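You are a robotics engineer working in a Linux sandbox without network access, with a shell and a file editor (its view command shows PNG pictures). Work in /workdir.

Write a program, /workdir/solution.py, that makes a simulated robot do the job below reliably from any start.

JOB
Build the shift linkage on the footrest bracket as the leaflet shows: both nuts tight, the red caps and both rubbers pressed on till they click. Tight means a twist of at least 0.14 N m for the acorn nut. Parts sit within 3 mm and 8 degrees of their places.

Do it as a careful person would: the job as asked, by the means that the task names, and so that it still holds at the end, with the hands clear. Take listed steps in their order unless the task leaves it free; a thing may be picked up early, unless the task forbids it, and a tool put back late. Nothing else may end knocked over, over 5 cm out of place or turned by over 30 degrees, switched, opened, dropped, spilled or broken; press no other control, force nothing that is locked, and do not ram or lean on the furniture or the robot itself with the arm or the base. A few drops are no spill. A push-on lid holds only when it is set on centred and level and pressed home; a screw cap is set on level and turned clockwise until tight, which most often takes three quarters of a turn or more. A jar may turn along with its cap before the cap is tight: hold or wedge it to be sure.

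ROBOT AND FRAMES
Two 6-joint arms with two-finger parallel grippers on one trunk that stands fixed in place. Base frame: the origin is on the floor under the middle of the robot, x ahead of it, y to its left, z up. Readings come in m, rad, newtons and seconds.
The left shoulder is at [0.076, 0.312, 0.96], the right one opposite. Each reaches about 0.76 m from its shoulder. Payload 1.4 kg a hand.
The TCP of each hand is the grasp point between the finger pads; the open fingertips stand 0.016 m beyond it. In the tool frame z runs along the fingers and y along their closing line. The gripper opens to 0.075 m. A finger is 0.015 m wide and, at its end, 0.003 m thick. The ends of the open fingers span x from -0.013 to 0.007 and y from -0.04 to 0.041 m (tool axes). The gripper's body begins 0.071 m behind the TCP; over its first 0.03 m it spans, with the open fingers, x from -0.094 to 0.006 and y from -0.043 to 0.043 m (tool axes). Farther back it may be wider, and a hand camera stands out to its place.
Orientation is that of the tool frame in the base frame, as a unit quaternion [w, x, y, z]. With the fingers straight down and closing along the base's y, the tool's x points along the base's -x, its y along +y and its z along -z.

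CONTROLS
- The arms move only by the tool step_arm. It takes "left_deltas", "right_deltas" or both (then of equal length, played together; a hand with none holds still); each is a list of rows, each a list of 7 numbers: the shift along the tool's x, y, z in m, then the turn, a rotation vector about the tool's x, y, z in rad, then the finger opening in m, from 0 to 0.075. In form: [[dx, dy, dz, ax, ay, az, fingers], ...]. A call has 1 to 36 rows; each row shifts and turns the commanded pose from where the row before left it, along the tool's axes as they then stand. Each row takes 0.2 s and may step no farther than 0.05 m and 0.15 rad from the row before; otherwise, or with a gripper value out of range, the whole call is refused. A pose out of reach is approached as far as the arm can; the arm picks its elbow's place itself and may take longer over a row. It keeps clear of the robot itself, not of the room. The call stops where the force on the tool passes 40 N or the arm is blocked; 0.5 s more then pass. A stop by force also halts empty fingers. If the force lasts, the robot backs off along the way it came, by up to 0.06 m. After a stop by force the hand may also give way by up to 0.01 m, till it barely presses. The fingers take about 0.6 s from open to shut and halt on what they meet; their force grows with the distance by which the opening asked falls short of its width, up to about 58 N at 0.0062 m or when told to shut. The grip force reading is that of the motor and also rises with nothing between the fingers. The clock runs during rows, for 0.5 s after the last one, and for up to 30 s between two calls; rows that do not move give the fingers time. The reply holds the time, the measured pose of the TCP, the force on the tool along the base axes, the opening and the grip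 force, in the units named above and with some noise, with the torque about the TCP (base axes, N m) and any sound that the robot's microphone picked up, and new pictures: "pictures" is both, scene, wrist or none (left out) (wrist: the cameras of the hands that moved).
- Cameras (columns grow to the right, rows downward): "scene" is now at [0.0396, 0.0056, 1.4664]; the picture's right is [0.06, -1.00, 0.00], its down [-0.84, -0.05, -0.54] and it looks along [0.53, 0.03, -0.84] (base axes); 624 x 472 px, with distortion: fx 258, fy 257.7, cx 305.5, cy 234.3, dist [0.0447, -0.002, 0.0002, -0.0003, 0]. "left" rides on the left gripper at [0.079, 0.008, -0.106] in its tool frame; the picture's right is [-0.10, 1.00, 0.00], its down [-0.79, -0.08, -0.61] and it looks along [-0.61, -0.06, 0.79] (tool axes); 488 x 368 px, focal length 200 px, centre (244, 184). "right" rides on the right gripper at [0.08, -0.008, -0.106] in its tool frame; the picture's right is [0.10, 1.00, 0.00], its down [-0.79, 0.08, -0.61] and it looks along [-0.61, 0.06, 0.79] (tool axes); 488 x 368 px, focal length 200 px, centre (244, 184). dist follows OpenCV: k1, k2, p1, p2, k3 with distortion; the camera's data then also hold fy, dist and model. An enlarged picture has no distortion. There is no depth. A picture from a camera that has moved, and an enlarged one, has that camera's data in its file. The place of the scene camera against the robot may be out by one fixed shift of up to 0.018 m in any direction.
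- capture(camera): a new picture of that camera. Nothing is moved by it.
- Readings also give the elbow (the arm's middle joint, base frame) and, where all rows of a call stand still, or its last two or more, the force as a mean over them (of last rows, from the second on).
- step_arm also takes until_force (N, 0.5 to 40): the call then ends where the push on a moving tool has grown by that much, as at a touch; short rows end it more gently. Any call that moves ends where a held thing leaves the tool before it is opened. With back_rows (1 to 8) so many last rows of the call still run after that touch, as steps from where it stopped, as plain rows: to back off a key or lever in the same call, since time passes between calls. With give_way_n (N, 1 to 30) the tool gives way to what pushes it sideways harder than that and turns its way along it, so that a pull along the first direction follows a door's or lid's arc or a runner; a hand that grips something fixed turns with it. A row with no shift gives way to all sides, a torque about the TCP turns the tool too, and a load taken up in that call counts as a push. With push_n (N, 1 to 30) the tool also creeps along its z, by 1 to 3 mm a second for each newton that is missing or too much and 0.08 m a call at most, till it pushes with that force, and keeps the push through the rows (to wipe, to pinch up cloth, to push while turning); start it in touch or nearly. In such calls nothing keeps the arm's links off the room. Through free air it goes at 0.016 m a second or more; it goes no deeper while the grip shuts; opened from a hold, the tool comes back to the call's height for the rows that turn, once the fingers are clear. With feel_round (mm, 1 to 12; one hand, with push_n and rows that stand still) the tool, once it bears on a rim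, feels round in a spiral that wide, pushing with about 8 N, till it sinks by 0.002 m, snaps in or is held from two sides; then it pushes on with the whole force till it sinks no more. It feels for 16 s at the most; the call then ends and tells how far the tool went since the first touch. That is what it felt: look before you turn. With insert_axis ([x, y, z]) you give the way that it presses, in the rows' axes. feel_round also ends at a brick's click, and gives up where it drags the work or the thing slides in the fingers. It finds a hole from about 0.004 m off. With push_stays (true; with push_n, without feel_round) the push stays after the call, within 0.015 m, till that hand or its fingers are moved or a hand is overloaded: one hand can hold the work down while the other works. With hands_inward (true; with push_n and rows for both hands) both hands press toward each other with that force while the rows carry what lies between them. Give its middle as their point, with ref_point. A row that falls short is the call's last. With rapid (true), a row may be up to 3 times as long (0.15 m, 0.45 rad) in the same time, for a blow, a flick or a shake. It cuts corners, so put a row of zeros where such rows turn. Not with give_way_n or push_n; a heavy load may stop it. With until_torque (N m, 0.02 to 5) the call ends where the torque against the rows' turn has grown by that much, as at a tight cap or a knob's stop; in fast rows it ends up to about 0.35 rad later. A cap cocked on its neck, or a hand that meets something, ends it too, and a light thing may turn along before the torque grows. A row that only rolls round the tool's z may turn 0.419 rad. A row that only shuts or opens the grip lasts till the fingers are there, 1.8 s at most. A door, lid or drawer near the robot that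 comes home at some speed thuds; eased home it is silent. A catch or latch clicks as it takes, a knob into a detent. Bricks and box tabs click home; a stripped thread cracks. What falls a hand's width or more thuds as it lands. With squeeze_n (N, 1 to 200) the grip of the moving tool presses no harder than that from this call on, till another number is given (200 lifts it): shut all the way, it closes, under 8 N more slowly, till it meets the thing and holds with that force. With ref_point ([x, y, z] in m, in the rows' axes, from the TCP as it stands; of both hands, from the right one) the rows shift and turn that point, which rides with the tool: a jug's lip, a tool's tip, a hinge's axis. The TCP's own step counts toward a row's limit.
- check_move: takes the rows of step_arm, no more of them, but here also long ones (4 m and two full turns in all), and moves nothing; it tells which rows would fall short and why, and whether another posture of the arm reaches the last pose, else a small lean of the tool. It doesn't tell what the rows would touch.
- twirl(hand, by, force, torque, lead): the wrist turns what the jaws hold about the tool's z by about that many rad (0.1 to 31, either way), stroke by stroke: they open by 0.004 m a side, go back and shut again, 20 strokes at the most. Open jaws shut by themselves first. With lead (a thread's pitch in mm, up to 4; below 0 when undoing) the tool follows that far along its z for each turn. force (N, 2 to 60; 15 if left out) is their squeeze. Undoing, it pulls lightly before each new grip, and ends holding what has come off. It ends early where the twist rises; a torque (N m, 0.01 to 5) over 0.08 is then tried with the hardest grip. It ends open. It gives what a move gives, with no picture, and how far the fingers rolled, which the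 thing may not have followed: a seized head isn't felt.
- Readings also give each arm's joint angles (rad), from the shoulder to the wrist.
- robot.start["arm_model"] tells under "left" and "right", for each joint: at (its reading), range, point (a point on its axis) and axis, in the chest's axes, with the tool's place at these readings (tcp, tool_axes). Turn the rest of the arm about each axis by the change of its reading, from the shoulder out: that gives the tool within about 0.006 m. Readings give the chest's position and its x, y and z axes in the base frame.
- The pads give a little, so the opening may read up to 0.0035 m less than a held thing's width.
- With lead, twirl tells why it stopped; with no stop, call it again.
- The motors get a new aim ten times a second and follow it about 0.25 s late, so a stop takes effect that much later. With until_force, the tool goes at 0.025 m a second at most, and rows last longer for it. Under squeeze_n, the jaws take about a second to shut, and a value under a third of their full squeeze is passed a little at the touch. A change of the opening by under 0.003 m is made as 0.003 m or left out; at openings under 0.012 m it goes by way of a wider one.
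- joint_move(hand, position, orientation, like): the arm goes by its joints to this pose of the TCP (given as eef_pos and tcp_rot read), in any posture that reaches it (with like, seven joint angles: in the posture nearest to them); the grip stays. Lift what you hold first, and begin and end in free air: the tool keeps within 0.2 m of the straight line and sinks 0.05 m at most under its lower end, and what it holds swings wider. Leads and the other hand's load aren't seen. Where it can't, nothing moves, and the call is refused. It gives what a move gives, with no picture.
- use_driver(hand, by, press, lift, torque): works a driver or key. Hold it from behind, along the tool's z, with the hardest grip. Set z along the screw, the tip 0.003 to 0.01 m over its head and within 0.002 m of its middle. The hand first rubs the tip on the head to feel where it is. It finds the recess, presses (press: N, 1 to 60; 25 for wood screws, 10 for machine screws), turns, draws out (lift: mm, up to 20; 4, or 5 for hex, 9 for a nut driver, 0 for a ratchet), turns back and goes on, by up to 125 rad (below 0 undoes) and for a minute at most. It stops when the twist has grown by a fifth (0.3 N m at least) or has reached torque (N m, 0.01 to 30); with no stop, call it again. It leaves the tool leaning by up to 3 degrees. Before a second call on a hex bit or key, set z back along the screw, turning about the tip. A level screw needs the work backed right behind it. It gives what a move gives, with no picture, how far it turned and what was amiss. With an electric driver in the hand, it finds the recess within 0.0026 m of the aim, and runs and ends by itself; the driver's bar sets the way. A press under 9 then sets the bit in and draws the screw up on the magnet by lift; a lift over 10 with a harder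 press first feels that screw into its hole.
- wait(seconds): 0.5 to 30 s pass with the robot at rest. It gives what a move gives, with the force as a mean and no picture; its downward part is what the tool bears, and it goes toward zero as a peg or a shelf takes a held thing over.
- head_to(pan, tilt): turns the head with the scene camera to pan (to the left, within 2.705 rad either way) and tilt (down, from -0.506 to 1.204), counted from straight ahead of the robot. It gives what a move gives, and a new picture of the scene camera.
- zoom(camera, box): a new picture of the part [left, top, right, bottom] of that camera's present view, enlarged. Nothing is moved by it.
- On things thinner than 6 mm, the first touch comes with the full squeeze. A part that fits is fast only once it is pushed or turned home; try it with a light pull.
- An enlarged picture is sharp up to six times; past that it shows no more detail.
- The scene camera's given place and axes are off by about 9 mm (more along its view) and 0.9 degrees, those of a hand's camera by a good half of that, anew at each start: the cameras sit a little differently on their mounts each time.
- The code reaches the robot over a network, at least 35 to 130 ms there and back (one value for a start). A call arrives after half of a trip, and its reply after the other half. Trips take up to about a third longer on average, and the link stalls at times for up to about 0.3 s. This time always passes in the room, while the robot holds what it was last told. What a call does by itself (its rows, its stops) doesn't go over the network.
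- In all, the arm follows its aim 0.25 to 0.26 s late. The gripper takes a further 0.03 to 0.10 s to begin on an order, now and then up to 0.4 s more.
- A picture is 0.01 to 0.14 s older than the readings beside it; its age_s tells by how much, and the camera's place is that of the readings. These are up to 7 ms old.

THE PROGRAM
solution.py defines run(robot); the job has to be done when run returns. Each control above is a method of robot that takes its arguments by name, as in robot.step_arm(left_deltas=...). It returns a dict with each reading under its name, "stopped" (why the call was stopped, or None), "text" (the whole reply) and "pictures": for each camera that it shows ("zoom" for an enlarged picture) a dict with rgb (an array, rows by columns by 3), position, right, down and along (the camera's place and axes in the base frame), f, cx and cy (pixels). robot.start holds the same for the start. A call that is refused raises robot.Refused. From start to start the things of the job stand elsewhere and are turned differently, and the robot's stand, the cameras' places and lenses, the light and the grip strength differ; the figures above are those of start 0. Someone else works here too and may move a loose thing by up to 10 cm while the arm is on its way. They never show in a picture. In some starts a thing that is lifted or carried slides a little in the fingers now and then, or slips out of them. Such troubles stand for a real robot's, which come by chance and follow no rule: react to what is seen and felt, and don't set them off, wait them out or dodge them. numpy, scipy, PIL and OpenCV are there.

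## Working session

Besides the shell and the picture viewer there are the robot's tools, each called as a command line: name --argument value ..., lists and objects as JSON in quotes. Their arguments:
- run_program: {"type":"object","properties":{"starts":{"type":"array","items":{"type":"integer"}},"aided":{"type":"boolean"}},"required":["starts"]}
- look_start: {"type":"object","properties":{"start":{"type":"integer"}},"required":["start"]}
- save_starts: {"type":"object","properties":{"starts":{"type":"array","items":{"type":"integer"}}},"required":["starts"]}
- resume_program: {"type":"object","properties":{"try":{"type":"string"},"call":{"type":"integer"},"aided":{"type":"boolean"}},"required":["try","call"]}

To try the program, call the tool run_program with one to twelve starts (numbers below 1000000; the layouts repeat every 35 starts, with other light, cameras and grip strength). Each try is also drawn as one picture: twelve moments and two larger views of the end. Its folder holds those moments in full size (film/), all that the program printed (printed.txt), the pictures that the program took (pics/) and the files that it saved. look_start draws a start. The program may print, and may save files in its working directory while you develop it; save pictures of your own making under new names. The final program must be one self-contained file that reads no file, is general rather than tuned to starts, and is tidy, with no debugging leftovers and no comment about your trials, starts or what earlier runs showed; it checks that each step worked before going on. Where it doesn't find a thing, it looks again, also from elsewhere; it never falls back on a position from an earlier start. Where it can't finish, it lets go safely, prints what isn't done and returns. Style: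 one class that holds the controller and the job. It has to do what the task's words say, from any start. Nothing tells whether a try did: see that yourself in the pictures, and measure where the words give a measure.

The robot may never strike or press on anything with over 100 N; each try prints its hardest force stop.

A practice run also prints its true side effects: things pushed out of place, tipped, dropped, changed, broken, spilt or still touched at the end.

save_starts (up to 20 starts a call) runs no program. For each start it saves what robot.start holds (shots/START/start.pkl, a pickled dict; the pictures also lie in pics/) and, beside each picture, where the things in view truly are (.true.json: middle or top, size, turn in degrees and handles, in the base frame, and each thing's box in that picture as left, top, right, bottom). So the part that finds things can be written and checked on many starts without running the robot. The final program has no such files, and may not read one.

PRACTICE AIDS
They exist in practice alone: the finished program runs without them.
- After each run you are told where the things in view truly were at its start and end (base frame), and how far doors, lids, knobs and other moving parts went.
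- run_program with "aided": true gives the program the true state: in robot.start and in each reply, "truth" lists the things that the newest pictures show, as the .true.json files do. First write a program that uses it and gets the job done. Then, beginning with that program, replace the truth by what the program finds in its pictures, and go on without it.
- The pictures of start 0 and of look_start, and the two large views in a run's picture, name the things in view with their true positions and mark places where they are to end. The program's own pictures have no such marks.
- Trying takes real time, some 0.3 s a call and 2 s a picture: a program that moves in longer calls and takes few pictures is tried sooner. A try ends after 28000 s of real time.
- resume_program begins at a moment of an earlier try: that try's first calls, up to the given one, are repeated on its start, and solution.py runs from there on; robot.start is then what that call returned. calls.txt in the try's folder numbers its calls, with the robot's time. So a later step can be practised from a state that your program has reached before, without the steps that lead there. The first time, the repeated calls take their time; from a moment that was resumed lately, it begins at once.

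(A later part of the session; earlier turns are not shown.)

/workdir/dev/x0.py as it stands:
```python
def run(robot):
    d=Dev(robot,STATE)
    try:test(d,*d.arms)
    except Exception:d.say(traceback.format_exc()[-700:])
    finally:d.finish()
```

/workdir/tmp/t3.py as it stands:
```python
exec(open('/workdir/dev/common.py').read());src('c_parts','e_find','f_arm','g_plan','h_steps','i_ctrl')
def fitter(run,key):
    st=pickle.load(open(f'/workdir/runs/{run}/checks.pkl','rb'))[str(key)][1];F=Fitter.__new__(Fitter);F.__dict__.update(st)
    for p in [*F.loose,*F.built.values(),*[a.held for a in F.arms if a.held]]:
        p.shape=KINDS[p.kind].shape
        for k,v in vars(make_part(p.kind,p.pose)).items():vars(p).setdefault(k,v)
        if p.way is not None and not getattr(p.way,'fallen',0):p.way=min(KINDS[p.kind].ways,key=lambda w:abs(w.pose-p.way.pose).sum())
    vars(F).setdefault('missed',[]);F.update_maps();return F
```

```bash
cd /workdir && cat src/c_*.py src/h_*.py && cat dev/fall.py && cat dev/build.py
```

```text
# ---------------------------------------------------------------- the station, the parts, the hand

PIVOT, SHAFT, POST = (-5, 40), (-5, -100), (20, 100)
CRANK = 45
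TOE = (75, -30)
TRAY = (-125, 175, -330, 330)
MAT_LEVEL = -4
PERCHES = {"rod": (120, -10, 16), "washer": (-75, 255, 14)}


def casting_outline(inset):
    return np.vstack([circle(21.31 - inset, SHAFT, 10, (181, 354)), circle(23.27 - inset, POST, 10, (-6, 148)),
                      [inset - 28.56, 44.49]])


def fixture_solids():
    return [
        solid(rectangle(109.41, 269.42), 1.57, 14),
        solid(casting_outline(0), 14, 21.52),
        solid(casting_outline(0), 21.52, 23.90, casting_outline(1.8), rims="", sides=False),
        *[cylinder(16.18, 23.90, 26, centre) for centre in (PIVOT, SHAFT, POST)],
        *[cylinder(7.02, 23.90, 27.06, (0, y), corners=6, rims="h", sides=False) for y in (-5, -55)],
        *stud(5.05, 26, 55.77, PIVOT, 0.98),
        solid(rectangle(12.12, 12.12, SHAFT), 26, 42.67, rims="h"),
        *stud(5.05, 42.67, 55.77, SHAFT, 0.98),
        *stud(8.85, 26, 106.57, POST, 4, top=6.25),
        solid(rectangle(35.03, 169.97, (120, -10)), 1.57, 8),
        *[solid(rectangle(25.78, 19.76, (120, y)), 8, 16.05, rims="h") for y in (60, -80)],
        solid(rectangle(39.91, 39.91, (-75, 255)), 1.57, 8),
        solid(rectangle(28, 16, (-75, 255)), 8, 14, rims="", sides=False)]


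def rim_solids():
    solids = []
    for out, half, yaw in ((147.15, 310, 0), (147.15, 310, 180), (327.17, 130, 90), (327.17, 130, 270)):
        side = pose([25, 0, 5.02]) @ turn(EZ, yaw * DEG) @ pose([out, 0, 0])
        solids += [cylinder(2.33, -half, half, corners=12, rims="", at=side @ turn(EX, np.pi / 2)),
                   solid(rectangle(1.6, 2 * half), -9, 0, at=side, rims="", sides=False)]
    return solids


def bushing_solids():
    return [cylinder(14, 0, 3.8), cylinder(8.95, 3.8, 15.8), cylinder(5.35, 0, 15.8, bore=True)]


def lever_solids():
    return [cylinder(17.9, 0, 11.9), cylinder(9.3, 0, 11.9, bore=True),
            bar(CRANK, 7.5, 11.5, np.pi), bar(np.hypot(*TOE), 7.5, 11.5, np.arctan2(*TOE[::-1])),
            *stud(3, 11.5, 27.7, (-CRANK, 0), 0.6), *stud(4.95, 11.5, 47.6, TOE, 2.5, top=3.4)]


def washer_solids():
    return [cylinder(13.9, 0, 2.9), cylinder(5.9, 0, 2.9, bore=True)]


def arm_solids():
    return [cylinder(15.95, 0, 18.5), solid(rectangle(12.5, 12.5), 0, 18.5, bore=True),
            bar(CRANK, 7.8, 15.5, np.pi), *stud(2.9, 15.5, 32.6, (-CRANK, 0), 0.6)]


def nut_solids():
    return [cylinder(10.95, 0, 10.6, corners=6), cylinder(10.95, 10.6, 10.8, top=10.3, corners=6, rims="h", sides=False),
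            *dome(9.15, 10.8, 18.9), cylinder(5.2, 0, 10, rims="l", bore=True)]


def rod_solids():
    ends = [(0, 70), (0, -70)]
    return [*[cylinder(8.9, 0, 8, end) for end in ends], *[cylinder(3.4, 0, 8, end, bore=True) for end in ends],
            *[solid(rectangle(7.0, 16, (0, y)), 0.9, 7.1) for y in (54, -54)],
            cylinder(3.2, -46, 46, corners=16, at=pose([0, 0, 4]) @ turn(EX, np.pi / 2), rims="")]


def cap_solids():
    return [cylinder(7.5, 0, 11.7), cylinder(7.5, 11.7, 14, top=1, rims=""), cylinder(3.2, 0, 9, rims="l", bore=True)]


def rubber_solids(radius, core, bore, chamfer, ribs, neck, lip, length, crown):
    return [*[cylinder(radius, low, high, corners=24) for low, high in ribs],
            cylinder(chamfer, 0, ribs[0][0], top=radius, corners=24, rims="l"),
            cylinder(core, 1, neck, corners=24, rims=""), cylinder(bore, 0, 10, corners=24, rims="l", bore=True),
            cylinder(core, neck, lip, top=radius, corners=24, rims="h"),
            cylinder(radius, lip, length, top=crown, corners=24, rims="h")]


def peg_rubber_solids():
    ribs = [(1.7, 6.5)] + [(3.05 + 8.66 * k, 6.5 + 8.66 * k) for k in range(1, 9)]
    return rubber_solids(16.95, 15.65, 10.4, 16.1, ribs, 80, 85.2, 87.3, 13.9)


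def toe_rubber_solids():
    ribs = [(1.35 + 7.75 * k, 4.5 + 7.75 * k) for k in range(5)]
    return rubber_solids(11, 9.75, 6.4, 10, ribs, 39.4, 41.1, 43.1, 8.1)


FINGER_LAYERS = [  # z, then the back in x and the inner and outer face in y; the front is at x = 6
    (16, -4.74, 0, 2.37), (14, -6.67, 0, 3.05), (4, -16.16, 0, 4.84), (-8, -26.8, 0.63, 6.91),
    (-14, -32.2, 1.02, 8.7), (-22, -39.6, 1.52, 12.11), (-34, -50.12, 2.24, 17.15), (-44, -60.28, 2.86, 21.34)]


def finger_solids(side, opening=0):
    outlines = [np.array([[6, outer], [back, outer], [back, inner], [6, inner]])[::side] * [1, side]
                + [0, side * opening / 2] for _, back, inner, outer in FINGER_LAYERS]
    return [solid(outlines[k + 1], FINGER_LAYERS[k + 1][0], FINGER_LAYERS[k][0], outlines[k], rims="" if k else "h")
            for k in range(len(outlines) - 1)]


FIXTURES = make_shape(fixture_solids())
STATION = make_shape(fixture_solids() + rim_solids())
FINGERS = {side: make_shape(finger_solids(side)) for side in (1, -1)}
PALM = make_shape([solid(rectangle(100, 130, (-44, 0)), -200, -44)])


def hand_screens(opening):
    return [(FINGERS[side], pose([0, side * opening / 2, 0]), -0.7) for side in (1, -1)] + [(PALM, EYE, -0.7)]


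def box_points(low, high, spacing):
    axes = [np.linspace(a, b, int(np.ceil((b - a) / spacing)) + 1) for a, b in zip(low, high)]
    points = np.array(list(product(*axes)))
    return points[(np.isclose(points, low) | np.isclose(points, high)).any(1)]


BODY_POINTS = np.vstack([box_points((-100, -55, -100), (8, 55, -53), 24),
                         box_points((-80, -38, -240), (-8, 38, -120), 40),
                         apply(pose([79.5, 0, -106]) @ turn(EY, -0.66), box_points((-60, -21, -14), (13, 21, 13), 22))])


def finger_points():
    layers, points = np.array(FINGER_LAYERS)[::-1], []
    for z in (16, 11, 5, -2, -10, -19, -28, -37, -45):
        back, inner, outer = (np.interp(z, layers[:, 0], layers[:, k]) for k in (1, 2, 3))
        points += product(np.linspace(back, 6, int((6 - back) / (7 if z > -5 else 12)) + 2),
                          np.outer([-1, 1], [inner + 0.01, outer]).ravel(), [z])
    return np.array(points)


HAND_POINTS = np.vstack([finger_points(), BODY_POINTS])
HAND_MARGINS = np.digitize(-HAND_POINTS[:, 2], [5, 40])


def hand_points(opening):
    outward = np.sign(HAND_POINTS[:, 1:2]) * (HAND_POINTS[:, 2:] > -50) * EY
    return HAND_POINTS + np.multiply.outer(opening, outward) / 2


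LEANS = (-20, -10, 0, 10, 20, 30, 38, 45)


def rest(width, tips, yaws=(0,), spots=((0, 0),), leans=LEANS, lying=EYE, rolls=(EYE,), cost=0):
    """Grips that take a part from where it stands or lies on level ground.

    Of the fingertips' heights and their spots, the earlier ones are preferred.
    """
    grips, costs = [], []
    for (i, tip), (j, spot), yaw, lean, roll in product(enumerate(tips), enumerate(spots), yaws, leans, rolls):
        fingers = roll @ pose([*spot, tip + 0.8 * bool(lean)]) @ downward(yaw * DEG, lean * DEG)
        grips.append(inv(lying) @ fingers @ pose([-0.5 - 7 * np.sin(lean * DEG), 0, -16]))
        costs.append(cost + 0.5 * i + 0.3 * j + 2 * (1 + fingers[2, 2]))
    return Record(pose=lying, widths=np.full(len(grips), width), grips=np.array(grips), costs=np.array(costs))


def on_side(axis_height, length):
    return pose([-length / 2, 0, axis_height]) @ turn(EY, np.pi / 2)


def both_ways(*yaws):
    return [yaw + half for yaw in yaws for half in (0, 180)]


ROUND = 24


def turns(count):
    return turn(EZ, np.arange(count) * 2 * np.pi / count)


def make_way(T, symmetry, fallen=False):
    """How a part rests: turned tells whether its heading matters, lying whether its ends can be mixed up."""
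    lying = abs(T[2, 2]) < 0.5 and not fallen
    return Record(pose=T, fallen=fallen, lying=lying, turned=symmetry < ROUND or lying or fallen)


def with_grips(way, rests, shape):
    """Gives a way those grips of some rests in which the open hand does not touch the part."""
    grips, widths, costs = (np.concatenate([vars(each)[name] for each in rests]) for name in ("grips", "widths", "costs"))
    points = apply(grips, hand_points(widths + 10))
    free = np.all([(points @ s.faces.T - s.offsets > 2).any(-1)
                   | (np.linalg.norm(points - s.middle, axis=-1) > s.radius + 2) for s in shape.solids], (0, 2))
    way.grips, way.widths, way.costs = grips[free], widths[free], costs[free]
    return way


def make_kind(solids, symmetry, squeeze, *ways, soft=0, tumbles=(), handles=()):
    """A kind of part, with a list of rests for each way in which it comes.

    soft is the diameter of one that gives in a grip. tumbles are the tilts and spins, in degrees, at which
    it may lie after a fall, and handles the middles and diameters of round places to take it by then.
    """
    shape = make_shape(solids)
    middle = pose(-shape.points.mean(0))
    fallen = [turn(EY, tilt * DEG) @ turn(EZ, spin * DEG) @ middle for tilt, spin in tumbles]
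    return Record(shape=shape, symmetry=symmetry, squeeze=squeeze, soft=soft, handles=handles,
                  ways=[with_grips(make_way(rests[0].pose, symmetry), rests, shape) for rests in ways],
                  tumbles=[make_way(on_ground(shape, T), symmetry, True) for T in fallen])


def on_ground(shape, T):
    return raised(T, -apply(T, shape.points)[:, 2].min())


def fallen_way(kind, T):
    """The way of a part that lies askew at T, with grips across its handles besides the usual ones."""
    way = make_way(turn(EZ, -np.arctan2(T[1, 2], T[0, 2])) @ pose(R=T[:3, :3]), kind.symmetry, True)
    rests = [kind.ways[0]]
    for k, (middle, width) in enumerate(kind.handles):
        x, y, z = apply(way.pose, middle)
        rests.append(rest(width, [z - 5.5, z - 3], both_ways(0), [(x, y)], lying=way.pose, cost=0.7 * k))
    points = apply(way.pose, kind.shape.points)
    (x, y, z), length = (points.min(0) + points.max(0)) / 2, np.ptp(points[:, 0])
    if np.ptp(points[:, 1]) < 30:
        rests.append(rest(length, [z - 4], both_ways(90), [(x, y)], lying=way.pose, cost=1))
    return with_grips(way, rests, kind.shape)


ROD_ROLLS = pose([0, 0, 4]) @ turn(EY, np.arange(-40, 41, 10) * DEG) @ pose([0, 0, -4])
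KINDS = {
    "bushing": make_kind(bushing_solids(), ROUND, 30, [rest(17.6, [8.5, 10.5, 6.5])],
                         tumbles=[(25, 0), (55, 0), (113, 0), (180, 0)], handles=[((0, 0, 10), 17.6), ((0, 0, 2), 27.7)]),
    "lever": make_kind(lever_solids(), 1, 45, [rest(35.7, [2.5, 5], both_ways(-40, -25, -10, 5, 20))],
                       tumbles=[(0, 0), (90, 104), (90, -61), (139, -87)],
                       handles=[((0, 0, 6), 35.7), ((*TOE, 30), 9.8), ((-CRANK, 0, 21), 5.9)]),
    "washer": make_kind(washer_solids(), ROUND, 25, [rest(27.6, [-1, 0.5], leans=(-10, 0, 10, 20))],
                        tumbles=[(20, 0), (40, 0), (65, 0)], handles=[((0, 0, 1.5), 27.6)]),
    "arm": make_kind(arm_solids(), 1, 45, [rest(31.7, [5, 9], both_ways(-40, -20, 0, 20, 40))],
                     tumbles=[(0, 0), (90, 101), (90, -101), (166, 0)], handles=[((0, 0, 9), 31.7), ((-CRANK, 0, 25), 5.7)]),
    "nut": make_kind(nut_solids(), 6, 30, [rest(19, [3.5, 6])],
                     tumbles=[(90, 30)], handles=[((0, 0, 6), 21)]),
    "rod": make_kind(rod_solids(), 2, 45, [rest(6.2, [-2, 0.5], [-90], [(0, 0), (0, 18), (0, -18), (0, 34), (0, -34)],
                                                leans=(-10, 0, 10, 20, 30), rolls=ROD_ROLLS)],
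                     tumbles=[(0, 0)]),
    "cap": make_kind(cap_solids(), ROUND, 12, [rest(14.9, [4, 6, 7.5])],
                     tumbles=[(90, 0), (170, 0)], handles=[((0, 0, 6.5), 14.9)]),
    "peg rubber": make_kind(peg_rubber_solids(), ROUND, 20,
                            [rest(33, [4, 9, 12], both_ways(0), [(12, 0), (24, 0), (0, 0)], (-30, *LEANS), on_side(16.3, 87))],
                            [rest(33, [58])], soft=33.9),
    "toe rubber": make_kind(toe_rubber_solids(), ROUND, 15,
                            [rest(21, [2, 5], both_ways(0), [(3, 0), (9, 0)], (-30, *LEANS), on_side(10.5, 43)),
                             rest(43, [2, 6, 9], both_ways(90), lying=on_side(10.5, 43), cost=1.5)],
                            [rest(21, [22])], soft=22),
}


def make_part(kind, T, way=None):
    """A part; score and merit tell how well the hand's and the head's camera last saw it there.

    Its lead is the point that goes onto a stud, and landing is where that point last came to rest over its seat.
    """
    return Record(kind=kind, shape=KINDS[kind].shape, pose=T, surveyed=T, way=way, sight=EZ,
                  lead=np.zeros(3), landing=np.zeros(3),
                  score=0.0, merit=0.0, trust=0.0, doubt=None, astray=None, fast=False)


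def shape_in_grip(part, width):
    kind = KINDS[part.kind]
    return squashed(kind.shape, part.pose[1, :3], width / kind.soft) if width < kind.soft else kind.shape


def mouth(part, T):
    """Where the part's hole opens, in the tool frame that T leads to; of the rod's eyes, the one by the camera."""
    ends = [[0, 70, 4], [0, -70, 4]] if part.kind == "rod" else [[0, 0, 4]]
    return max(apply(T @ part.pose, ends), key=lambda point: point[0])


def ground_level(x, y):
    return 0 if TRAY[0] < x < TRAY[1] and TRAY[2] < y < TRAY[3] else MAT_LEVEL


# ---------------------------------------------------------------- the job

def make_step(name, kind, on, seat, entry, snug=None, short=0, turns=None):
    """A part that goes down a stud to its seat, which is given in the frame of an earlier step's part.

    The stud stands entry above the seat and fits closely from snug down; the hand lets go short of the seat.
    The part may go on at so many turns of heading.
    """
    return Record(name=name, kind=kind, on=on, seat=pose(seat), entry=entry, snug=snug or entry, short=short,
                  rise=entry - short + 20, turns=turns or KINDS[kind].symmetry)


STEPS = [
    make_step("bushing", "bushing", None, (*PIVOT, 26), 29.8),
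    make_step("lever", "lever", None, (*PIVOT, 30), 25.8, snug=12),
    make_step("washer", "washer", None, (*PIVOT, 42), 13.8, short=5),
    make_step("shift arm", "arm", None, (*SHAFT, 26), 29.8, snug=16.7),
    make_step("pivot nut", "nut", None, (*PIVOT, 45), 10.8, turns=ROUND),
    make_step("shaft nut", "nut", None, (*SHAFT, 45), 10.8, turns=ROUND),
    make_step("rod", "rod", "shift arm", (-CRANK, 70, 16), 16.3, turns=1),
    make_step("lever's cap", "cap", "lever", (-CRANK, 0, 20), 8.9),
    make_step("shift arm's cap", "cap", "shift arm", (-CRANK, 0, 24), 9.4),
    make_step("peg rubber", "peg rubber", None, (*POST, 26), 80.5, short=15),
    make_step("toe rubber", "toe rubber", "lever", (*TOE, 12), 35.6, short=8),
]


PLAN_AREA = (-190, 370, -460, 460)
CALIBRATION_STANCES = [((-70, 110, 170), -0.2, 0.25), ((-90, -40, 110), -0.9, 0.1), ((-100, -60, 100), 0.4, 0.6),
                       ((-10, 230, 150), -1.3, 0.3), ((-70, -30, 170), -0.3, 0.8)]
LOOKOUTS = [((-60, 230, 170), 0, 0), ((30, 210, 170), 0, 0.35)]
TRIES = 14
STROKE = 60 * DEG
TAPS = [(0, 4), (0, 7), (1.2, 5), (-1.2, 5), (0, 12), (2.4, 6), (-2.4, 6)]  # shift of the aim, push in N
TIGHT = 0.14
PUSH_FITS = ("cap", "peg rubber", "toe rubber")
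GAINS = np.repeat((0.65, 0.45), 3)
SPRING = 0.5  # N for each mm by which the tool is aimed into what it touches
SEARCH_ORDER = ["cap", "bushing", "lever", "peg rubber", "arm", "rod", "toe rubber", "washer", "nut"]
HELD_DOUBT = spread((1, 0.3, 1), (0.008, 0.03, 0.02))
SLIDE_DOUBT = spread((3, 0.3, 3), (0.02, 0.1, 0.03))
LOOSE_LEVER_DOUBT = spread((0.05, 0.05, 0.2), (0.02, 0.03, 0.04))
SWIVEL_DOUBT = spread(0.01, (0.0001, 0.0001, 0.03))
LEVER_ASTRAY = spread(0, (0, 0, 0.1))


_print=print
def run(robot):
    global print
    d=Dev(robot,STATE);t0=time.time()
    def print(*a):d.note('SAID',*a);_print(d.n,*a)
    def true(kind):return [f"{fmt(np.array(t['centre'])*1000-d.S)}t{t['tilt']:.0f}" for t in d.things.values() if NAMES.get(t['name'])==kind]
    try:
        d.prepare();d.checkpoint('ready');rng=np.random.default_rng(int(d.S[1]+d.S[0]+d.loose[0].pose[0,3])+2000)
        for kind in rng.permutation(['bushing','lever','arm','nut','cap','washer','rod'])[:4]:
            kind=str(kind);K=KINDS[kind];step=[s for s in STEPS if s.kind==kind][0];d.troubled=set()
            try:
                d.clear_hands();part=d.find(kind)[0];d.update_maps(without=part);plan=None
                for tilt,h in ([(rng.choice([0,20]),40)]*4 if kind in PERCHES else [(rng.choice([80,115]),50),(80,50),(70,50),(60,45),(45,60)]):
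                    spots=np.array([[*(part.pose[:2,3]*rng.uniform(.55,.95)+rng.normal(0,15,2)),0] for _ in range(3)])
                    R=turn(EX,tilt*DEG)@(turns(1) if K.symmetry>2 else turn(EZ,np.array([0,25,-25,155,180,205])*DEG));R=raised(R,h-apply(R,K.shape.points)[...,2].min(-1))
                    goals=(pose(spots)[:,None,None]@turns(12)[:,None]@R).reshape(-1,4,4);goals=goals[overhead(d.maps,apply(goals,K.shape.points[::6]),3).min(1)>8]
                    P=transfers(d.arms,d.maps,K,part.way,part.pose[None],goals,K.symmetry,20) if len(goals) else 0
                    if P:plan=min(P.values(),key=lambda p:p.cost);break
                if plan is None:d.say('no plan',kind);continue
                plan.way=None;d.pick(part,plan);d.travel(plan.arm,plan.place);d.open_hand(plan.arm,min(75,plan.width+22));d.back_off(plan.arm,40);d.troubled={kind}
            except RuntimeError as e:d.say('while dropping',kind,e);continue
            for k in range(6):
                try:
                    d.clear_hands();d.checkpoint(f'{kind}{k}');P=d.find(kind);F=[p for p in P if p.way.fallen]
                    d.say(kind,'true',*true(kind),'seen',*[f"{fmt(apply(p.pose,(p.shape.points.max(0)+p.shape.points.min(0))/2))}t{np.arccos(min(1,p.pose[2,2]))/DEG:.0f}m{p.merit:.2f}" for p in P])
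                    if not F:break
                    d.find=lambda kind:F
                    try:d.transfer(step) if not step.on else d.transfer(Record(**{**vars(step),'on':None}))
                    finally:del d.find
                except RuntimeError as e:d.say(kind,e)
        d.clear_hands()
    except Exception:print(traceback.format_exc()[-600:])
    finally:d.finish();_print(f'{time.time()-t0:.0f}s real {time.process_time():.0f}s cpu')
import sys,glob,pickle,base64,zlib
s='\n\n\n'.join(open(f).read().strip('\n') for f in sorted(glob.glob('/workdir/src/*.py')))+'\n'
if len(sys.argv)>1:
    s+='\n\n'+open('/workdir/dev/hooks.py').read()+open('/workdir/dev/truth.py').read()
    st=None
    if len(sys.argv)>3:
        n,b=pickle.load(open(glob.glob(f'/workdir/runs/{sys.argv[2]}*/checks.pkl')[0],'rb'))[sys.argv[3]];b.get('first') or b.update(first=pickle.load(open(glob.glob(f'/workdir/runs/{sys.argv[2]}*/heads.pkl')[0],'rb'))[1]);b=pickle.dumps(b);st=base64.b64encode(zlib.compress(b)).decode();print('call',n)
    s+=f'STATE={st!r}\n'+open(f'/workdir/dev/{sys.argv[1]}.py').read()
    if 'def run(' not in open(f'/workdir/dev/{sys.argv[1]}.py').read():s+=open('/workdir/dev/x0.py').read()
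open('/workdir/solution.py','w').write(s)
```

```bash
cd /workdir && sed -n 298,435p src/i_*.py
```

```text
                if thing is part:
                    thing.pose = true_pose(arm) @ inv(T) @ found.pose
                elif thing is arm.held:
                    thing.pose = along_sight(thing, found.pose, arm.mount[:3, 3], T[2, :3])
        return station.score

    # ------------------------------------------------------------ handling

    def check_direction(self, arm, part):
        """Makes sure, from close by, which end of a lying part is the open one."""
        T, axis = true_pose(arm), part.pose[:3, 2]
        view = self.close_up(arm, self.picture(arm.hand), apply(inv(T) @ part.pose, part.shape.points.mean(0)))
        part.trust += 0.1
        right_way_round(part, view, T @ arm.mount, moved(hand_screens(self.width(arm)), inv(arm.mount)))
        if part.pose[:3, 2] @ axis < 0:
            part.trust = 1.0
            raise RuntimeError(f"the {part.kind} lies the other way round")

    def approach(self, arm, part, grip):
        """Brings the open fingers round a loose part, and sees to it that it is still there."""
        part.surveyed, part.score = part.pose, 0.0
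        self.travel(arm, drawn_back(part.pose @ grip, 45))
        self.look(arm, part)
        if part.way.lying and part.score > 0.3:
            self.check_direction(arm, part)
        found = part.score > 0.3
        for distance, tolerance in ((30, (3, 5, 0.02)), (10, (2, 3, 0.015)), (0, (1.6, 1, 0.012))):
            self.guide(arm, lambda: drawn_back(part.pose @ grip, distance), tolerance, part)
            found = part.score > (0.15 if found else 0.3)
            if distance and not found or (abs(gap(part.surveyed, part.pose)) > np.repeat((15, 0.3), 3)).any():
                if self.misses(part.surveyed):
                    shun(part.way, grip)
                self.give_up(part, part.surveyed)
                self.back_off(arm, 45 - distance)
                raise RuntimeError(f"the {part.kind} is not where it was seen")
            if np.linalg.norm(gap(true_pose(arm), drawn_back(part.pose @ grip, distance))[:3]) > 12:
                shun(part.way, grip)
                self.back_off(arm, 45 - distance)
                raise RuntimeError(f"the hand does not get to the {part.kind}")

    def misses(self, T):
        """How often a hand has come for a part at this pose in vain."""
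        return sum(np.linalg.norm(gap(T, other)[:3]) < 10 and T[:3, 2] @ other[:3, 2] > 0.7 for other in self.missed)

    def forget(self, part):
        self.loose = [other for other in self.loose if other is not part]

    def give_up(self, part, T):
        """Forgets a part that could not be taken at T, so that it is searched for afresh."""
        self.forget(part)
        self.missed.append(T)

    def pick(self, part, plan):
        arm, grip = plan.arm, inv(part.pose) @ plan.pick
        arm.opening = plan.opening
        self.update_maps()
        self.approach(arm, part, grip)
        arm.opening = 0
        self.stand(arm, 3, squeeze_n=KINDS[part.kind].squeeze)
        if abs(self.width(arm) - plan.width + 1) > 4:
            shun(part.way, grip)
            self.forget(part)
            self.open_hand(arm, max(plan.opening, self.width(arm) + 6))
            self.back_off(arm, 45)
            raise RuntimeError(f"the fingers did not shut on the {part.kind}")
        before = part.pose
        self.look(arm, part)
        seen = inv(true_pose(arm)) @ (part.pose if np.linalg.norm(gap(before, part.pose)[:3]) < 4.5 else before)
        spin = turn(EZ, heading(grip @ seen) * (KINDS[part.kind].symmetry == 1))
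        offset = (seen[:3, 3] - inv(grip)[:3, 3]) * [1, 0, 1]
        held = arm.held = make_part(part.kind, pose(offset) @ inv(grip) @ spin, part.way)
        held.grip, held.doubt, held.width, held.trust = held.pose, HELD_DOUBT, plan.width, part.trust
        arm.opening = self.width(arm)
        self.forget(part)
        self.update_maps()
        self.go_toward(arm, raised(true_pose(arm), 25))
        held.astray = slide_doubt(held) if KINDS[part.kind].symmetry == 1 else None
        self.look(arm)

    def holder(self, arm, part, goal, free=False):
        """The tool pose that brings a part which rides with the tool to a goal."""
        return aligned(true_pose(arm) @ part.pose, goal, free) @ inv(part.pose)

    def offset_from(self, arm, part, goal):
        return apply(true_pose(arm) @ part.pose, part.lead) - apply(goal, part.lead)

    def height_over(self, arm, part, goal):
        return self.offset_from(arm, part, goal)[2]

    def let_go(self, arm, rise):
        self.relax(arm)
        self.open_hand(arm, arm.held.width + 9)
        self.back_off(arm, rise)

    def set_down(self, arm, goal, way):
        part, free = arm.held, KINDS[arm.held.kind].symmetry == ROUND
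        self.travel(arm, raised(goal, 30) @ inv(part.grip))
        self.look(arm)
        for height, tolerance in ((10, (3, 3, 0.015)), (0, (3, 0.8, 0.012))):
            self.guide(arm, lambda: self.holder(arm, part, raised(goal, height), free), tolerance)
        self.loose.append(make_part(part.kind, goal, way))
        self.loose[-1].trust = part.trust
        self.let_go(arm, 45)
        self.update_maps()

    def line_up(self, arm, part, track, height, free=False):
        """Brings a part onto its track, which gives its pose for each height over its seat."""
        self.guide(arm, lambda: self.holder(arm, part, track(height), free), (1, 1.5, 0.01))

    def feed(self, arm, part, track, bottom, free, stride, forces):
        """Lowers a part along its track toward a height; False if it is held up.

        Where it is held up, the push grows in steps of forces[0] to forces[1].
        """
        height, force = self.height_over(arm, part, track(0)), 0
        while height > bottom and force < forces[1] and not self.clicks:
            drop, push = (0, forces[0]) if force > 2 else (np.clip(height - bottom + 1, 2, stride), 0)
            here, lower = (self.holder(arm, part, track(level), free) for level in (height, height - drop))
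            step = gap(here, lower) + gap(true_pose(arm), here) * GAINS
            self.move(arm, nudged(true_pose(arm), step), 3, push, apply(part.pose, part.lead))
            self.look(arm)
            before, height = height, self.height_over(arm, part, track(0))
            force = max(0, force + push + SPRING * (drop - before + height))
        part.landing = self.offset_from(arm, part, track(0))
        return height <= bottom or self.clicks > 0

    def tap_on(self, arm, track, height, enter, free):
        """Lines the held part up over a stud's top and lets it enter.

        Where it meets the top instead, the height at which it does so tells its distance from the camera.
        It is then lifted, and aimed against the way in which it has strayed and a little nearer or farther.
        """
        part, strays, slack = arm.held, [np.zeros(3)], np.array([-6.0, 6.0])
        for shift, force in TAPS:
            R = true_pose(arm)[:3, :3]
            sight = unit(R @ (part.pose[:3, 3] - arm.mount[:3, 3]))
            offset = shift * unit(sight * [1, 1, 0]) + np.mean(strays, 0)
            part.pose, part.doubt = pose(offset @ R) @ part.pose, None
```

```bash
cd /workdir && cat src/g_*.py src/f_*.py; cat dev/fg.py; cat tmp/t10.py; ls runs | tail -20; du -sh runs tmp; df -h . | tail -1
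```

```text
# ---------------------------------------------------------------- planning

MAP_CORNER, MAP_SIZE = np.array([-260, -600]), np.array([720, 1200])
MARGINS = np.array([2, 4, 7, 12, 18])
GAZE = np.array([-0.61, 0, 0.79])
SIGHT_LINE = np.linspace([80, 0, -106], [0, 0, 12], 15)[4:12]


def height_maps(things, clutter):
    """Heights of everything on the bench, widened by each of the margins."""
    heights = clutter.copy()
    tray = np.round(rectangle(297, 657, (25, 0), 18) - MAP_CORNER).astype(np.int32)
    cv2.fillConvexPoly(heights, tray, 0)
    cv2.polylines(heights, [tray], True, 8, 3)
    tops = [apply(T, s.corners) for shape, T in things for s in shape.solids]
    for corners in tops:
        layer = np.full_like(heights, MAT_LEVEL)
        hull = cv2.convexHull(np.round(corners[:, :2] - MAP_CORNER).astype(np.int32))
        np.maximum(heights, cv2.fillConvexPoly(layer, hull, int(round(corners[:, 2].max()))), out=heights)
    maps = [heights]
    for growth in np.diff(MARGINS, prepend=0):
        maps.append(grown(maps[-1], int(growth)))
    return np.array(maps[1:])


def overhead(maps, points, margins):
    """How high the points are above the maps with the given margin indices."""
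    cells = np.clip(np.round(points[..., :2] - MAP_CORNER).astype(int), 0, MAP_SIZE - 1)
    return points[..., 2] - maps[margins, cells[..., 1], cells[..., 0]]


def posture_cost(arm, q):
    room, elbow = joint_room(arm.chain, q), np.nan_to_num(q[..., 2])
    cost = np.maximum(0, 1 - room / 0.35) ** 2 + 6 * np.maximum(0, 1 - elbow / 1.15) ** 2
    return np.where((room > 0.07) & (elbow > 0.42), cost, np.inf)


def crowding(arm, points):
    """The cost of bringing the hand's points near the robot's trunk and shoulder."""
    x, y, _ = np.moveaxis(apply(inv(arm.base), points), -1, 0)
    distance = np.hypot(x - 30, np.maximum(y * arm.side - 300, 0)).min(-1)
    return (np.maximum(0, 190 - distance) / 15) ** 2


def stance_cost(arm, maps, T, opening, rise, shut=None):
    """The cost of working with the tool at T after coming straight down by rise; inf where it cannot.

    With shut, the fingertips also have to be free to close to that width.
    """
    skyward = np.maximum(0, T[..., 2, :3] @ GAZE - 0.13)
    cost = np.where((abs(T[..., 2, 1]) < 0.7) & (T[..., 2, 2] < 0.05), 18 * skyward ** 2, np.inf)
    for height in (0, rise):
        good = np.isfinite(cost)
        if good.any():
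            cost[good] += posture_cost(arm, joints_for(arm, raised(T[good], height))) / 2
    good = np.flatnonzero(np.isfinite(cost))
    for batch in np.array_split(good, len(good) // 500 + 1):
        tools = T.reshape(-1, 4, 4)[batch]
        placed = apply(tools, hand_points(np.broadcast_to(opening, cost.shape).flat[batch]))
        close = [(overhead(maps, placed, HAND_MARGINS + k) < (3.5 + 2 * k) * HAND_MARGINS).sum(1) for k in range(3)]
        if shut is not None:
            tips = hand_points(np.broadcast_to(shut, cost.shape).flat[batch])[:, HAND_MARGINS == 0]
            close[0] += (overhead(maps, apply(tools, tips), 0) < 0).sum(1)
        blind = (overhead(maps, apply(tools, SIGHT_LINE), 1) < 3).any(1)
        cost.flat[batch] += np.where(close[0], np.inf, 0.1 * np.sqrt(close[1:]).sum(0) + blind + crowding(arm, placed))
    return cost


def best_turns(arm, maps, places, symmetry, grips, widths, gaps, rise, stroke=0):
    """For each place of a part and each grip: the least cost, with its tool pose and opening.

    With a stroke, the hand also has to be free to turn clockwise by that angle.
    """
    costs, tools, size = [], [], 10000 // (symmetry * len(grips)) + 1
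    shut = widths[:, None] if len(gaps) > 1 else None
    for first in range(0, len(places), size):
        T = places[first:first + size, None, None] @ turns(symmetry) @ grips[:, None]
        cost = np.array([stance_cost(arm, maps, T, widths[:, None] + extra, rise, shut) + 0.8 * k
                         for k, extra in enumerate(gaps)])
        if stroke:
            passed = [np.roll(cost, k, -1) for k in range(round(stroke * symmetry / 2 / np.pi) + 1)]
            leaning = np.where(T[..., 2, 2] < -0.85, 7 * (1 + T[..., 2, 2]), np.inf)
            cost = (np.mean(passed, 0) + np.max(passed, 0)) / 2 + leaning
        best = cost.min(0).argmin(-1)[..., None]
        costs.append(np.take_along_axis(cost, best[None], -1)[..., 0])
        tools.append(np.take_along_axis(T, best[..., None, None], 2)[:, :, 0])
    cost = np.concatenate(costs, 1)
    return Record(cost=cost.min(0), opening=widths + np.array(gaps)[cost.argmin(0)], tool=np.concatenate(tools))


def transfers(arms, maps, kind, way, starts, goals, goal_symmetry, rise, stroke=0):
    """The cheapest way to carry a part from each start to each goal in one grip."""
    plans = {}
    for arm in arms:
        pick = best_turns(arm, maps, starts, kind.symmetry, way.grips, way.widths, (15, 8), 45)
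        usable = np.flatnonzero(np.isfinite(pick.cost).any(0))
        if len(usable):
            place = best_turns(arm, maps, goals, goal_symmetry, way.grips[usable], way.widths[usable], (8,), rise, stroke)
            cost = (pick.cost + way.costs)[:, None, usable] + place.cost
            for (i, j), k in np.ndenumerate(cost.argmin(-1)):
                if cost[i, j, k] < (plans[i, j].cost if (i, j) in plans else np.inf):
                    first, last = pick.tool[i, usable[k]], place.tool[j, k]
                    plans[i, j] = Record(cost=cost[i, j, k], arm=arm, width=way.widths[usable[k]],
                                         opening=pick.opening[i, usable[k]], pick=first, place=last,
                                         goal=last @ inv(first) @ starts[i])
    return plans


def free_places(maps, kind, T, count):
    """Poses on the tray at which a part can be set down for a new grip, at so many turns of heading."""
    spots = [[x, y, 0] for x, y in product((-85, -20, 50), (-270, -200, -80, 0, 80, 190, 260))]
    places = (pose(spots)[:, None] @ turns(count) @ T).reshape(-1, 4, 4)
    points = apply(places, kind.shape.points[::8]) * [1, 1, 0]
    return places[(overhead(maps, points, 2) >= 0).all(1)]


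def plans_to_seat(arms, maps, part, step, seat):
    """Transfers to the seat, or else to a place from where a new grip gets there."""
    kind, start, goal = KINDS[part.kind], part.pose[None], raised(seat, step.short)[None]
    needs = step.turns, step.rise, STROKE if part.kind == "nut" else 0
    plans = [Record(**vars(plan), way=None, total=plan.cost)
             for plan in transfers(arms, maps, kind, part.way, start, goal, *needs).values()]
    for way in () if plans and plans[0].cost < 3 else kind.ways:
        places = free_places(maps, kind, way.pose, 18 if way.turned else 1)
        onward = transfers(arms, maps, kind, way, places, goal, *needs)
        if onward:
            places, costs = places[[i for i, _ in onward]], [plan.cost for plan in onward.values()]
            for (_, j), plan in transfers(arms, maps, kind, part.way, start, places, kind.symmetry, 30).items():
                plans.append(Record(**vars(plan), way=way, total=plan.cost + costs[j] + 1.5))
    return plans


def plans_to_right(arms, maps, part):
    """Transfers that leave a fallen part on the tray as nearly upright as one grip can."""
    kind, tilt, goals, costs = KINDS[part.kind], np.arccos(part.way.pose[2, 2]), [], []
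    for left, lift in product(np.linspace(0, tilt, int(tilt / 0.25) + 2), (0, 4)):
        T = turn(EY, left - tilt) @ part.way.pose @ pose(-kind.shape.points.mean(0))
        places = free_places(maps, kind, raised(on_ground(kind.shape, T), lift), 12)
        distances = np.linalg.norm(places[:, :2, 3] - part.pose[:2, 3], axis=1)
        for k in np.argsort(distances)[:48]:
            goals.append(places[k])
            costs.append(4 * left + 14 * max(left - 0.55, 0) + 0.3 * lift + distances[k] / 300)
    plans = transfers(arms, maps, kind, part.way, part.pose[None], np.array(goals), 1, 30) if goals else {}
    return [Record(**vars(plan), way=kind.ways[0], total=plan.cost + costs[j]) for (_, j), plan in plans.items()]


def plan_step(arms, maps, part, step, seat):
    plans = plans_to_right(arms, maps, part) if part.way.fallen else plans_to_seat(arms, maps, part, step, seat)
    return min(plans, key=lambda plan: plan.total, default=None)


def shun(way, grip):
    """Makes a grip that has failed, and those like it, a later choice."""
    tips = apply(way.pose @ way.grips, 16 * EZ)[:, 2] - apply(way.pose @ grip, 16 * EZ)[2]
    way.costs = way.costs + (np.linalg.norm(gap(way.grips, grip)[:, 3:], axis=1) < 0.2) + 0.7 * (abs(tips) < 1.3)


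def drawn_back(T, distance):
    """A tool pose moved upward at right angles to the fingers' closing line."""
    return pose(distance * unit(EZ - T[2, 1] * T[:3, 1])) @ T


def aligned(T, goal, free):
    """The goal for a part at T; a free part keeps its own turn about its axis."""
    if not free:
        return goal
    normal = np.cross(T[:3, 2], goal[:3, 2])
    return pose(goal[:3, 3], rot(unit(normal) * np.arctan2(np.linalg.norm(normal), T[:3, 2] @ goal[:3, 2])) @ T[:3, :3])


def rod_pose(eye, other):
    """The rod with its first eye at a point and its second toward another point."""
    along = unit(eye - other)
    across = unit(np.cross(along, EZ))
    return pose(eye - 70 * along, np.transpose([across, along, np.cross(across, along)]))


def plan_press(arms, maps, top, rise):
    """An arm, and its tool's pose with the shut fingertips on a point."""
    yaws, leans = np.meshgrid(np.arange(ROUND) * 2 * np.pi / ROUND, np.arange(0, 41, 10) * DEG)
    tips = np.multiply.outer(np.where(leans > 0, 5, 0.5), EX) + 16 * EZ
    T = (pose(top) @ downward(yaws, leans) @ pose(-tips)).reshape(-1, 4, 4)
    costs = np.array([stance_cost(arm, maps, T, 0, rise) + 4 * (1 + T[:, 2, 2]) for arm in arms])
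    if not np.isfinite(costs.min()):
        raise RuntimeError("no hand can get on top of the part")
    hand, best = np.unravel_index(costs.argmin(), costs.shape)
    return arms[hand], T[best]


def line(A, B, spacing=20):
    step = gap(A, B)
    count = int(max(np.linalg.norm(step[:3]) / spacing, np.linalg.norm(step[3:]) / 0.1)) + 2
    return nudged(A, np.outer(np.linspace(0, 1, count), step))


def joint_line(arm, a, b):
    fine = forward(arm.chain, np.linspace(a, b, 21))[0]
    steps = gap(fine[:-1], fine[1:])
    count = max(np.linalg.norm(steps[:, :3], axis=1).max() / 25, np.linalg.norm(steps[:, 3:], axis=1).max() / 0.11)
    return np.linspace(a, b, int(20 * count) + 2)


def refined(arm, path):
    """The path with stops put in wherever a step would be too long for a row."""
    return np.vstack([path[:1], *(joint_line(arm, a, b)[1:] for a, b in zip(path, path[1:]))])


def route(arm, maps, goal):
    """Joint readings from here to a pose: straight up as far as needed, across, and straight down.

    Where the arm cannot rise far enough, the way across may begin or end close over things.
    """
    points = hand_points(arm.opening)
    if arm.held:
        points = np.vstack([points, apply(arm.held.pose, arm.held.shape.points[::12])])

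    def clearances(path):
        tools = true_pose(arm, np.vstack([np.linspace(a, b, 3) for a, b in zip(path, path[1:])]))
        heights = overhead(maps, apply(tools, points), 3).min(1)
        needed = [heights[end] + 0.6 * np.linalg.norm(tools[:, :3, 3] - tools[end, :3, 3], axis=1) for end in (0, -1)]
        return heights.min() - 14, (heights - np.minimum(np.min(needed, 0), 14)).min()

    def climbs(T):
        paths = [joints_for(arm, line(T, raised(T, height))) for height in (0, 25, 50, 80, 120, 160)]
        return [path for path in paths if joint_room(arm.chain, path).min() > 0.02 and path[:, 2].min() > 0.25]

    pairs = sorted(product(climbs(true_pose(arm)) or [arm.q[None]], climbs(goal)), key=lambda pair: sum(map(len, pair)))
    close_ones = []
    for lift, (up, down) in product((0, 0.25, 0.5), pairs):
        shoulder = np.eye(6)[1] * -lift
        stops = np.array([up[-1], up[-1] + shoulder, down[-1] + shoulder, down[-1]] if lift else [up[-1], down[-1]])
        if np.isfinite(stops).all():
            across = refined(arm, stops)
            path, (spare, eased) = np.vstack([up[:-1], across, down[-2::-1]]), clearances(across)
            if spare > 0:
                return path
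            if eased > -12:
                close_ones.append((spare + 5 * eased, path))
    if not close_ones:
        raise RuntimeError(f"the {arm.hand} arm finds no free way")
    return max(close_ones, key=lambda item: item[0])[1]
# ---------------------------------------------------------------- where an arm truly is

# An arm's faults: six joint offsets, six joint sags, and a step each for base, tool and play.
PLAY = np.r_[1.5, 1.5, 1.2, np.full(3, 0.3 * DEG)]
USUAL_FAULTS = np.r_[np.zeros(7), -0.3, -0.6, -0.75, np.zeros(20)] * DEG
FAULT_SPREAD = np.r_[np.array([0.6, 1.2, 1, 2.3, 1.4, 2.3, 0.01, 1, 1, 1, 1, 0.01]) * DEG,
                     12, 12, 12, 0.3 * DEG, 0.3 * DEG, 1.2 * DEG, 1, 1, 1, np.full(3, 0.2 * DEG), PLAY]
STIFFNESS = np.repeat((80e3, 10e3), 3)  # N mm for each rad by which a joint's aim leads its reading


def make_arm(hand, chain):
    side = 1 if hand == "left" else -1
    return Record(hand=hand, side=side, chain=chain, q=chain.at, base=EYE, mount=None, opening=75, held=None,
                  faults=USUAL_FAULTS.copy(), doubt=np.diag(FAULT_SPREAD ** 2), strain=np.zeros(6),
                  parked=backward(chain, pose([230, side * 500, 1000]) @ downward(side * 0.5)))


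def joint_errors(arm, q, faults):
    T, J = forward(arm.chain, q)
    weight = apply(T, [-35, 0, -120]) - T[..., :3, 3]
    load = J[..., 2, :] + J[..., 3, :] * weight[..., 1:2] - J[..., 4, :] * weight[..., :1]
    return faults[..., :6] + faults[..., 6:12] * load / 300


def true_pose(arm, q=None, faults=None):
    q, faults = arm.q if q is None else q, arm.faults if faults is None else faults
    T = forward(arm.chain, q + joint_errors(arm, q, faults))[0]
    return nudged(nudged(arm.base, faults[..., 12:18]) @ T @ nudged(EYE, faults[..., 18:24]), faults[..., 24:])


def joints_for(arm, T):
    """The joint readings at which the tool truly stands at T; NaN where it cannot."""
    base, tool, play = arm.faults[12:].reshape(3, 6)
    q = backward(arm.chain, inv(nudged(arm.base, base)) @ nudged(T, -play) @ inv(nudged(EYE, tool)))
    return q - joint_errors(arm, np.nan_to_num(q), arm.faults)


def load_slopes(arm, point):
    """The joint torques that make the tool push along, and twist about, the work frame's axes at a point."""
    steps = gap(true_pose(arm) @ pose(point), true_pose(arm, arm.q + np.eye(6) * 1e-3) @ pose(point))
    return steps * 1e3


def strain_for(arm, force, point):
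    return load_slopes(arm, point)[:, 2] * -force / STIFFNESS


def aim_depth(arm):
    """How far the joints' aims lie below the tool."""
    return true_pose(arm)[2, 3] - true_pose(arm, arm.q + arm.strain)[2, 3]


def fault_slopes(arm):
    return gap(true_pose(arm), true_pose(arm, faults=arm.faults + np.diag(FAULT_SPREAD) / 100)).T / FAULT_SPREAD * 100


def pose_doubt(arm):
    slopes = fault_slopes(arm)
    return slopes @ arm.doubt @ slopes.T


def note_motion(arm, q):
    """Takes new joint readings; what was known about the play fades as the joints move."""
    travel = abs(q - arm.q).sum()
    if travel > 1e-3:
        keep = np.r_[np.ones(24), np.full(6, 0.96 * np.exp(-travel / 0.8))]
        arm.faults = arm.faults * keep
        arm.doubt = arm.doubt * np.outer(keep, keep) + np.diag((1 - keep ** 2) * FAULT_SPREAD ** 2)
    arm.q = q


def note_sighting(arm, T, information):
    """A Kalman update of the faults by a tool pose that match has found."""
    before = pose_doubt(arm)
    after = np.linalg.inv(np.linalg.inv(before) + information)
    gain = arm.doubt @ fault_slopes(arm).T @ np.linalg.inv(before)
    arm.faults = arm.faults + gain @ gap(true_pose(arm), T)
    arm.faults[24:] += gap(true_pose(arm), T)
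    arm.doubt = arm.doubt - gain @ (before - after) @ gain.T


# fg.py run:checkpoint ... : redo the survey after a checkpoint, list candidates of the troubled kind, draw the best
__name__='x';exec(open('/workdir/dev/ff.py').read());exec(open('/workdir/tmp/t3.py').read().split('\n',1)[1]);ims=[];_rate=rate
for a in sys.argv[1:]:
    r,key=a.split(':');n=pickle.load(open(f'/workdir/runs/{r}/checks.pkl','rb'))[key][0];F=fitter(r,key);h=[h for h in pickle.load(open(f'/workdir/runs/{r}/heads.pkl','rb')) if h['n']>n][0]
    F.first_scene=overview([unpack(v) for v in F.first['views']],F.first['head']);V=[unpack(v) for v in h['views']];F.head=h['head'];F.head_views=lambda:V;F.park=lambda a:0;R=[];t0=time.time()
    def rate(p,*a):_rate(p,*a);R.append(p)
    F.survey();sc=overview(V,F.head)
    for kind in F.troubled:
        T=[t for t in h['things'] if NAMES.get(t['name'])==kind];c=lambda p:apply(p.pose,(p.shape.points.max(0)+p.shape.points.min(0))/2)
        def err(p):t=min(T,key=lambda t:np.linalg.norm(np.array(t['centre'])*1000-h['S']-c(p)));return f"{p.merit:.2f} t{np.arccos(min(1,p.pose[2,2]))/DEG:.0f}/{t['tilt']} e{np.linalg.norm(np.array(t['centre'])*1000-h['S']-c(p)):.0f}"
        P=sorted([p for p in R if p.kind==kind],key=lambda p:-p.merit);print(a,f'{time.time()-t0:.0f}s',[err(p) for p in F.loose if p.kind==kind],'|',[err(p) for p in P[:7]])
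        for p in [p for p in F.loose if p.kind==kind]:
            v=nearest_view(sc,p);u=project(v,apply(inv(F.head),c(p)));w=int(min(130,max(32,1.3*np.ptp(p.shape.points,axis=0).max())));k=160/w
            im=cv2.resize(cv2.getRectSubPix(v.rgb,(2*w,2*w),tuple(map(float,u))),(320,320),interpolation=cv2.INTER_CUBIC);im=(255*(im/255)**.7).astype(np.uint8)
            for q in outline(v,p.shape,inv(F.head)@p.pose)[1]:cv2.circle(im,tuple(((q-u+w)*k).round().astype(int)),1,(0,255,0),-1)
            ims.append(im)
save('a.png',tile(ims,min(4,len(ims))))
__name__='x';exec(open('/workdir/dev/ff.py').read());exec(open('/workdir/tmp/t3.py').read().split('\n',1)[1])
for r in sys.argv[1:]:
    H=pickle.load(open(f'/workdir/runs/{r}/heads.pkl','rb'));h=H[-1];F=setup(h,H[1]);F.troubled=set(KINDS);F.survey()
    G=fitter(r,'dropped' if r[:3]=='043' else 'end');F.arms=G.arms
    for p in F.loose:
        if p.way.fallen:
            F.update_maps(without=p);t0=time.time();P=plans_to_right(F.arms,F.maps,p);b=min(P,key=lambda b:b.total,default=None)
            print(r,p.kind,f'{p.merit:.2f} t{np.arccos(p.pose[2,2])/DEG:.0f} grips {len(p.way.grips)} plans {len(P)} {time.time()-t0:.0f}s',b and f'{b.arm.hand} cost {b.cost:.1f} w{b.width} left {np.arccos(min(1,b.goal[2,2]))/DEG:.0f} at {b.goal[:3,3].round()} pick z{b.pick[:3,2]} y{b.pick[2,1]:.2f} place z{b.place[:3,2]}',flush=True)
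047_start13
047_start15
047_start16
047_start4
047_start6
047_start8
047_start9
048_start15
048_start9
049_start16
050_start12
050_start13
050_start17
050_start18
050_start19
050_start4
050_start6
050_start8
old0
old1
5.1G	runs
23M	tmp
/dev/vda        252G  6.6G   75G   9% /
```

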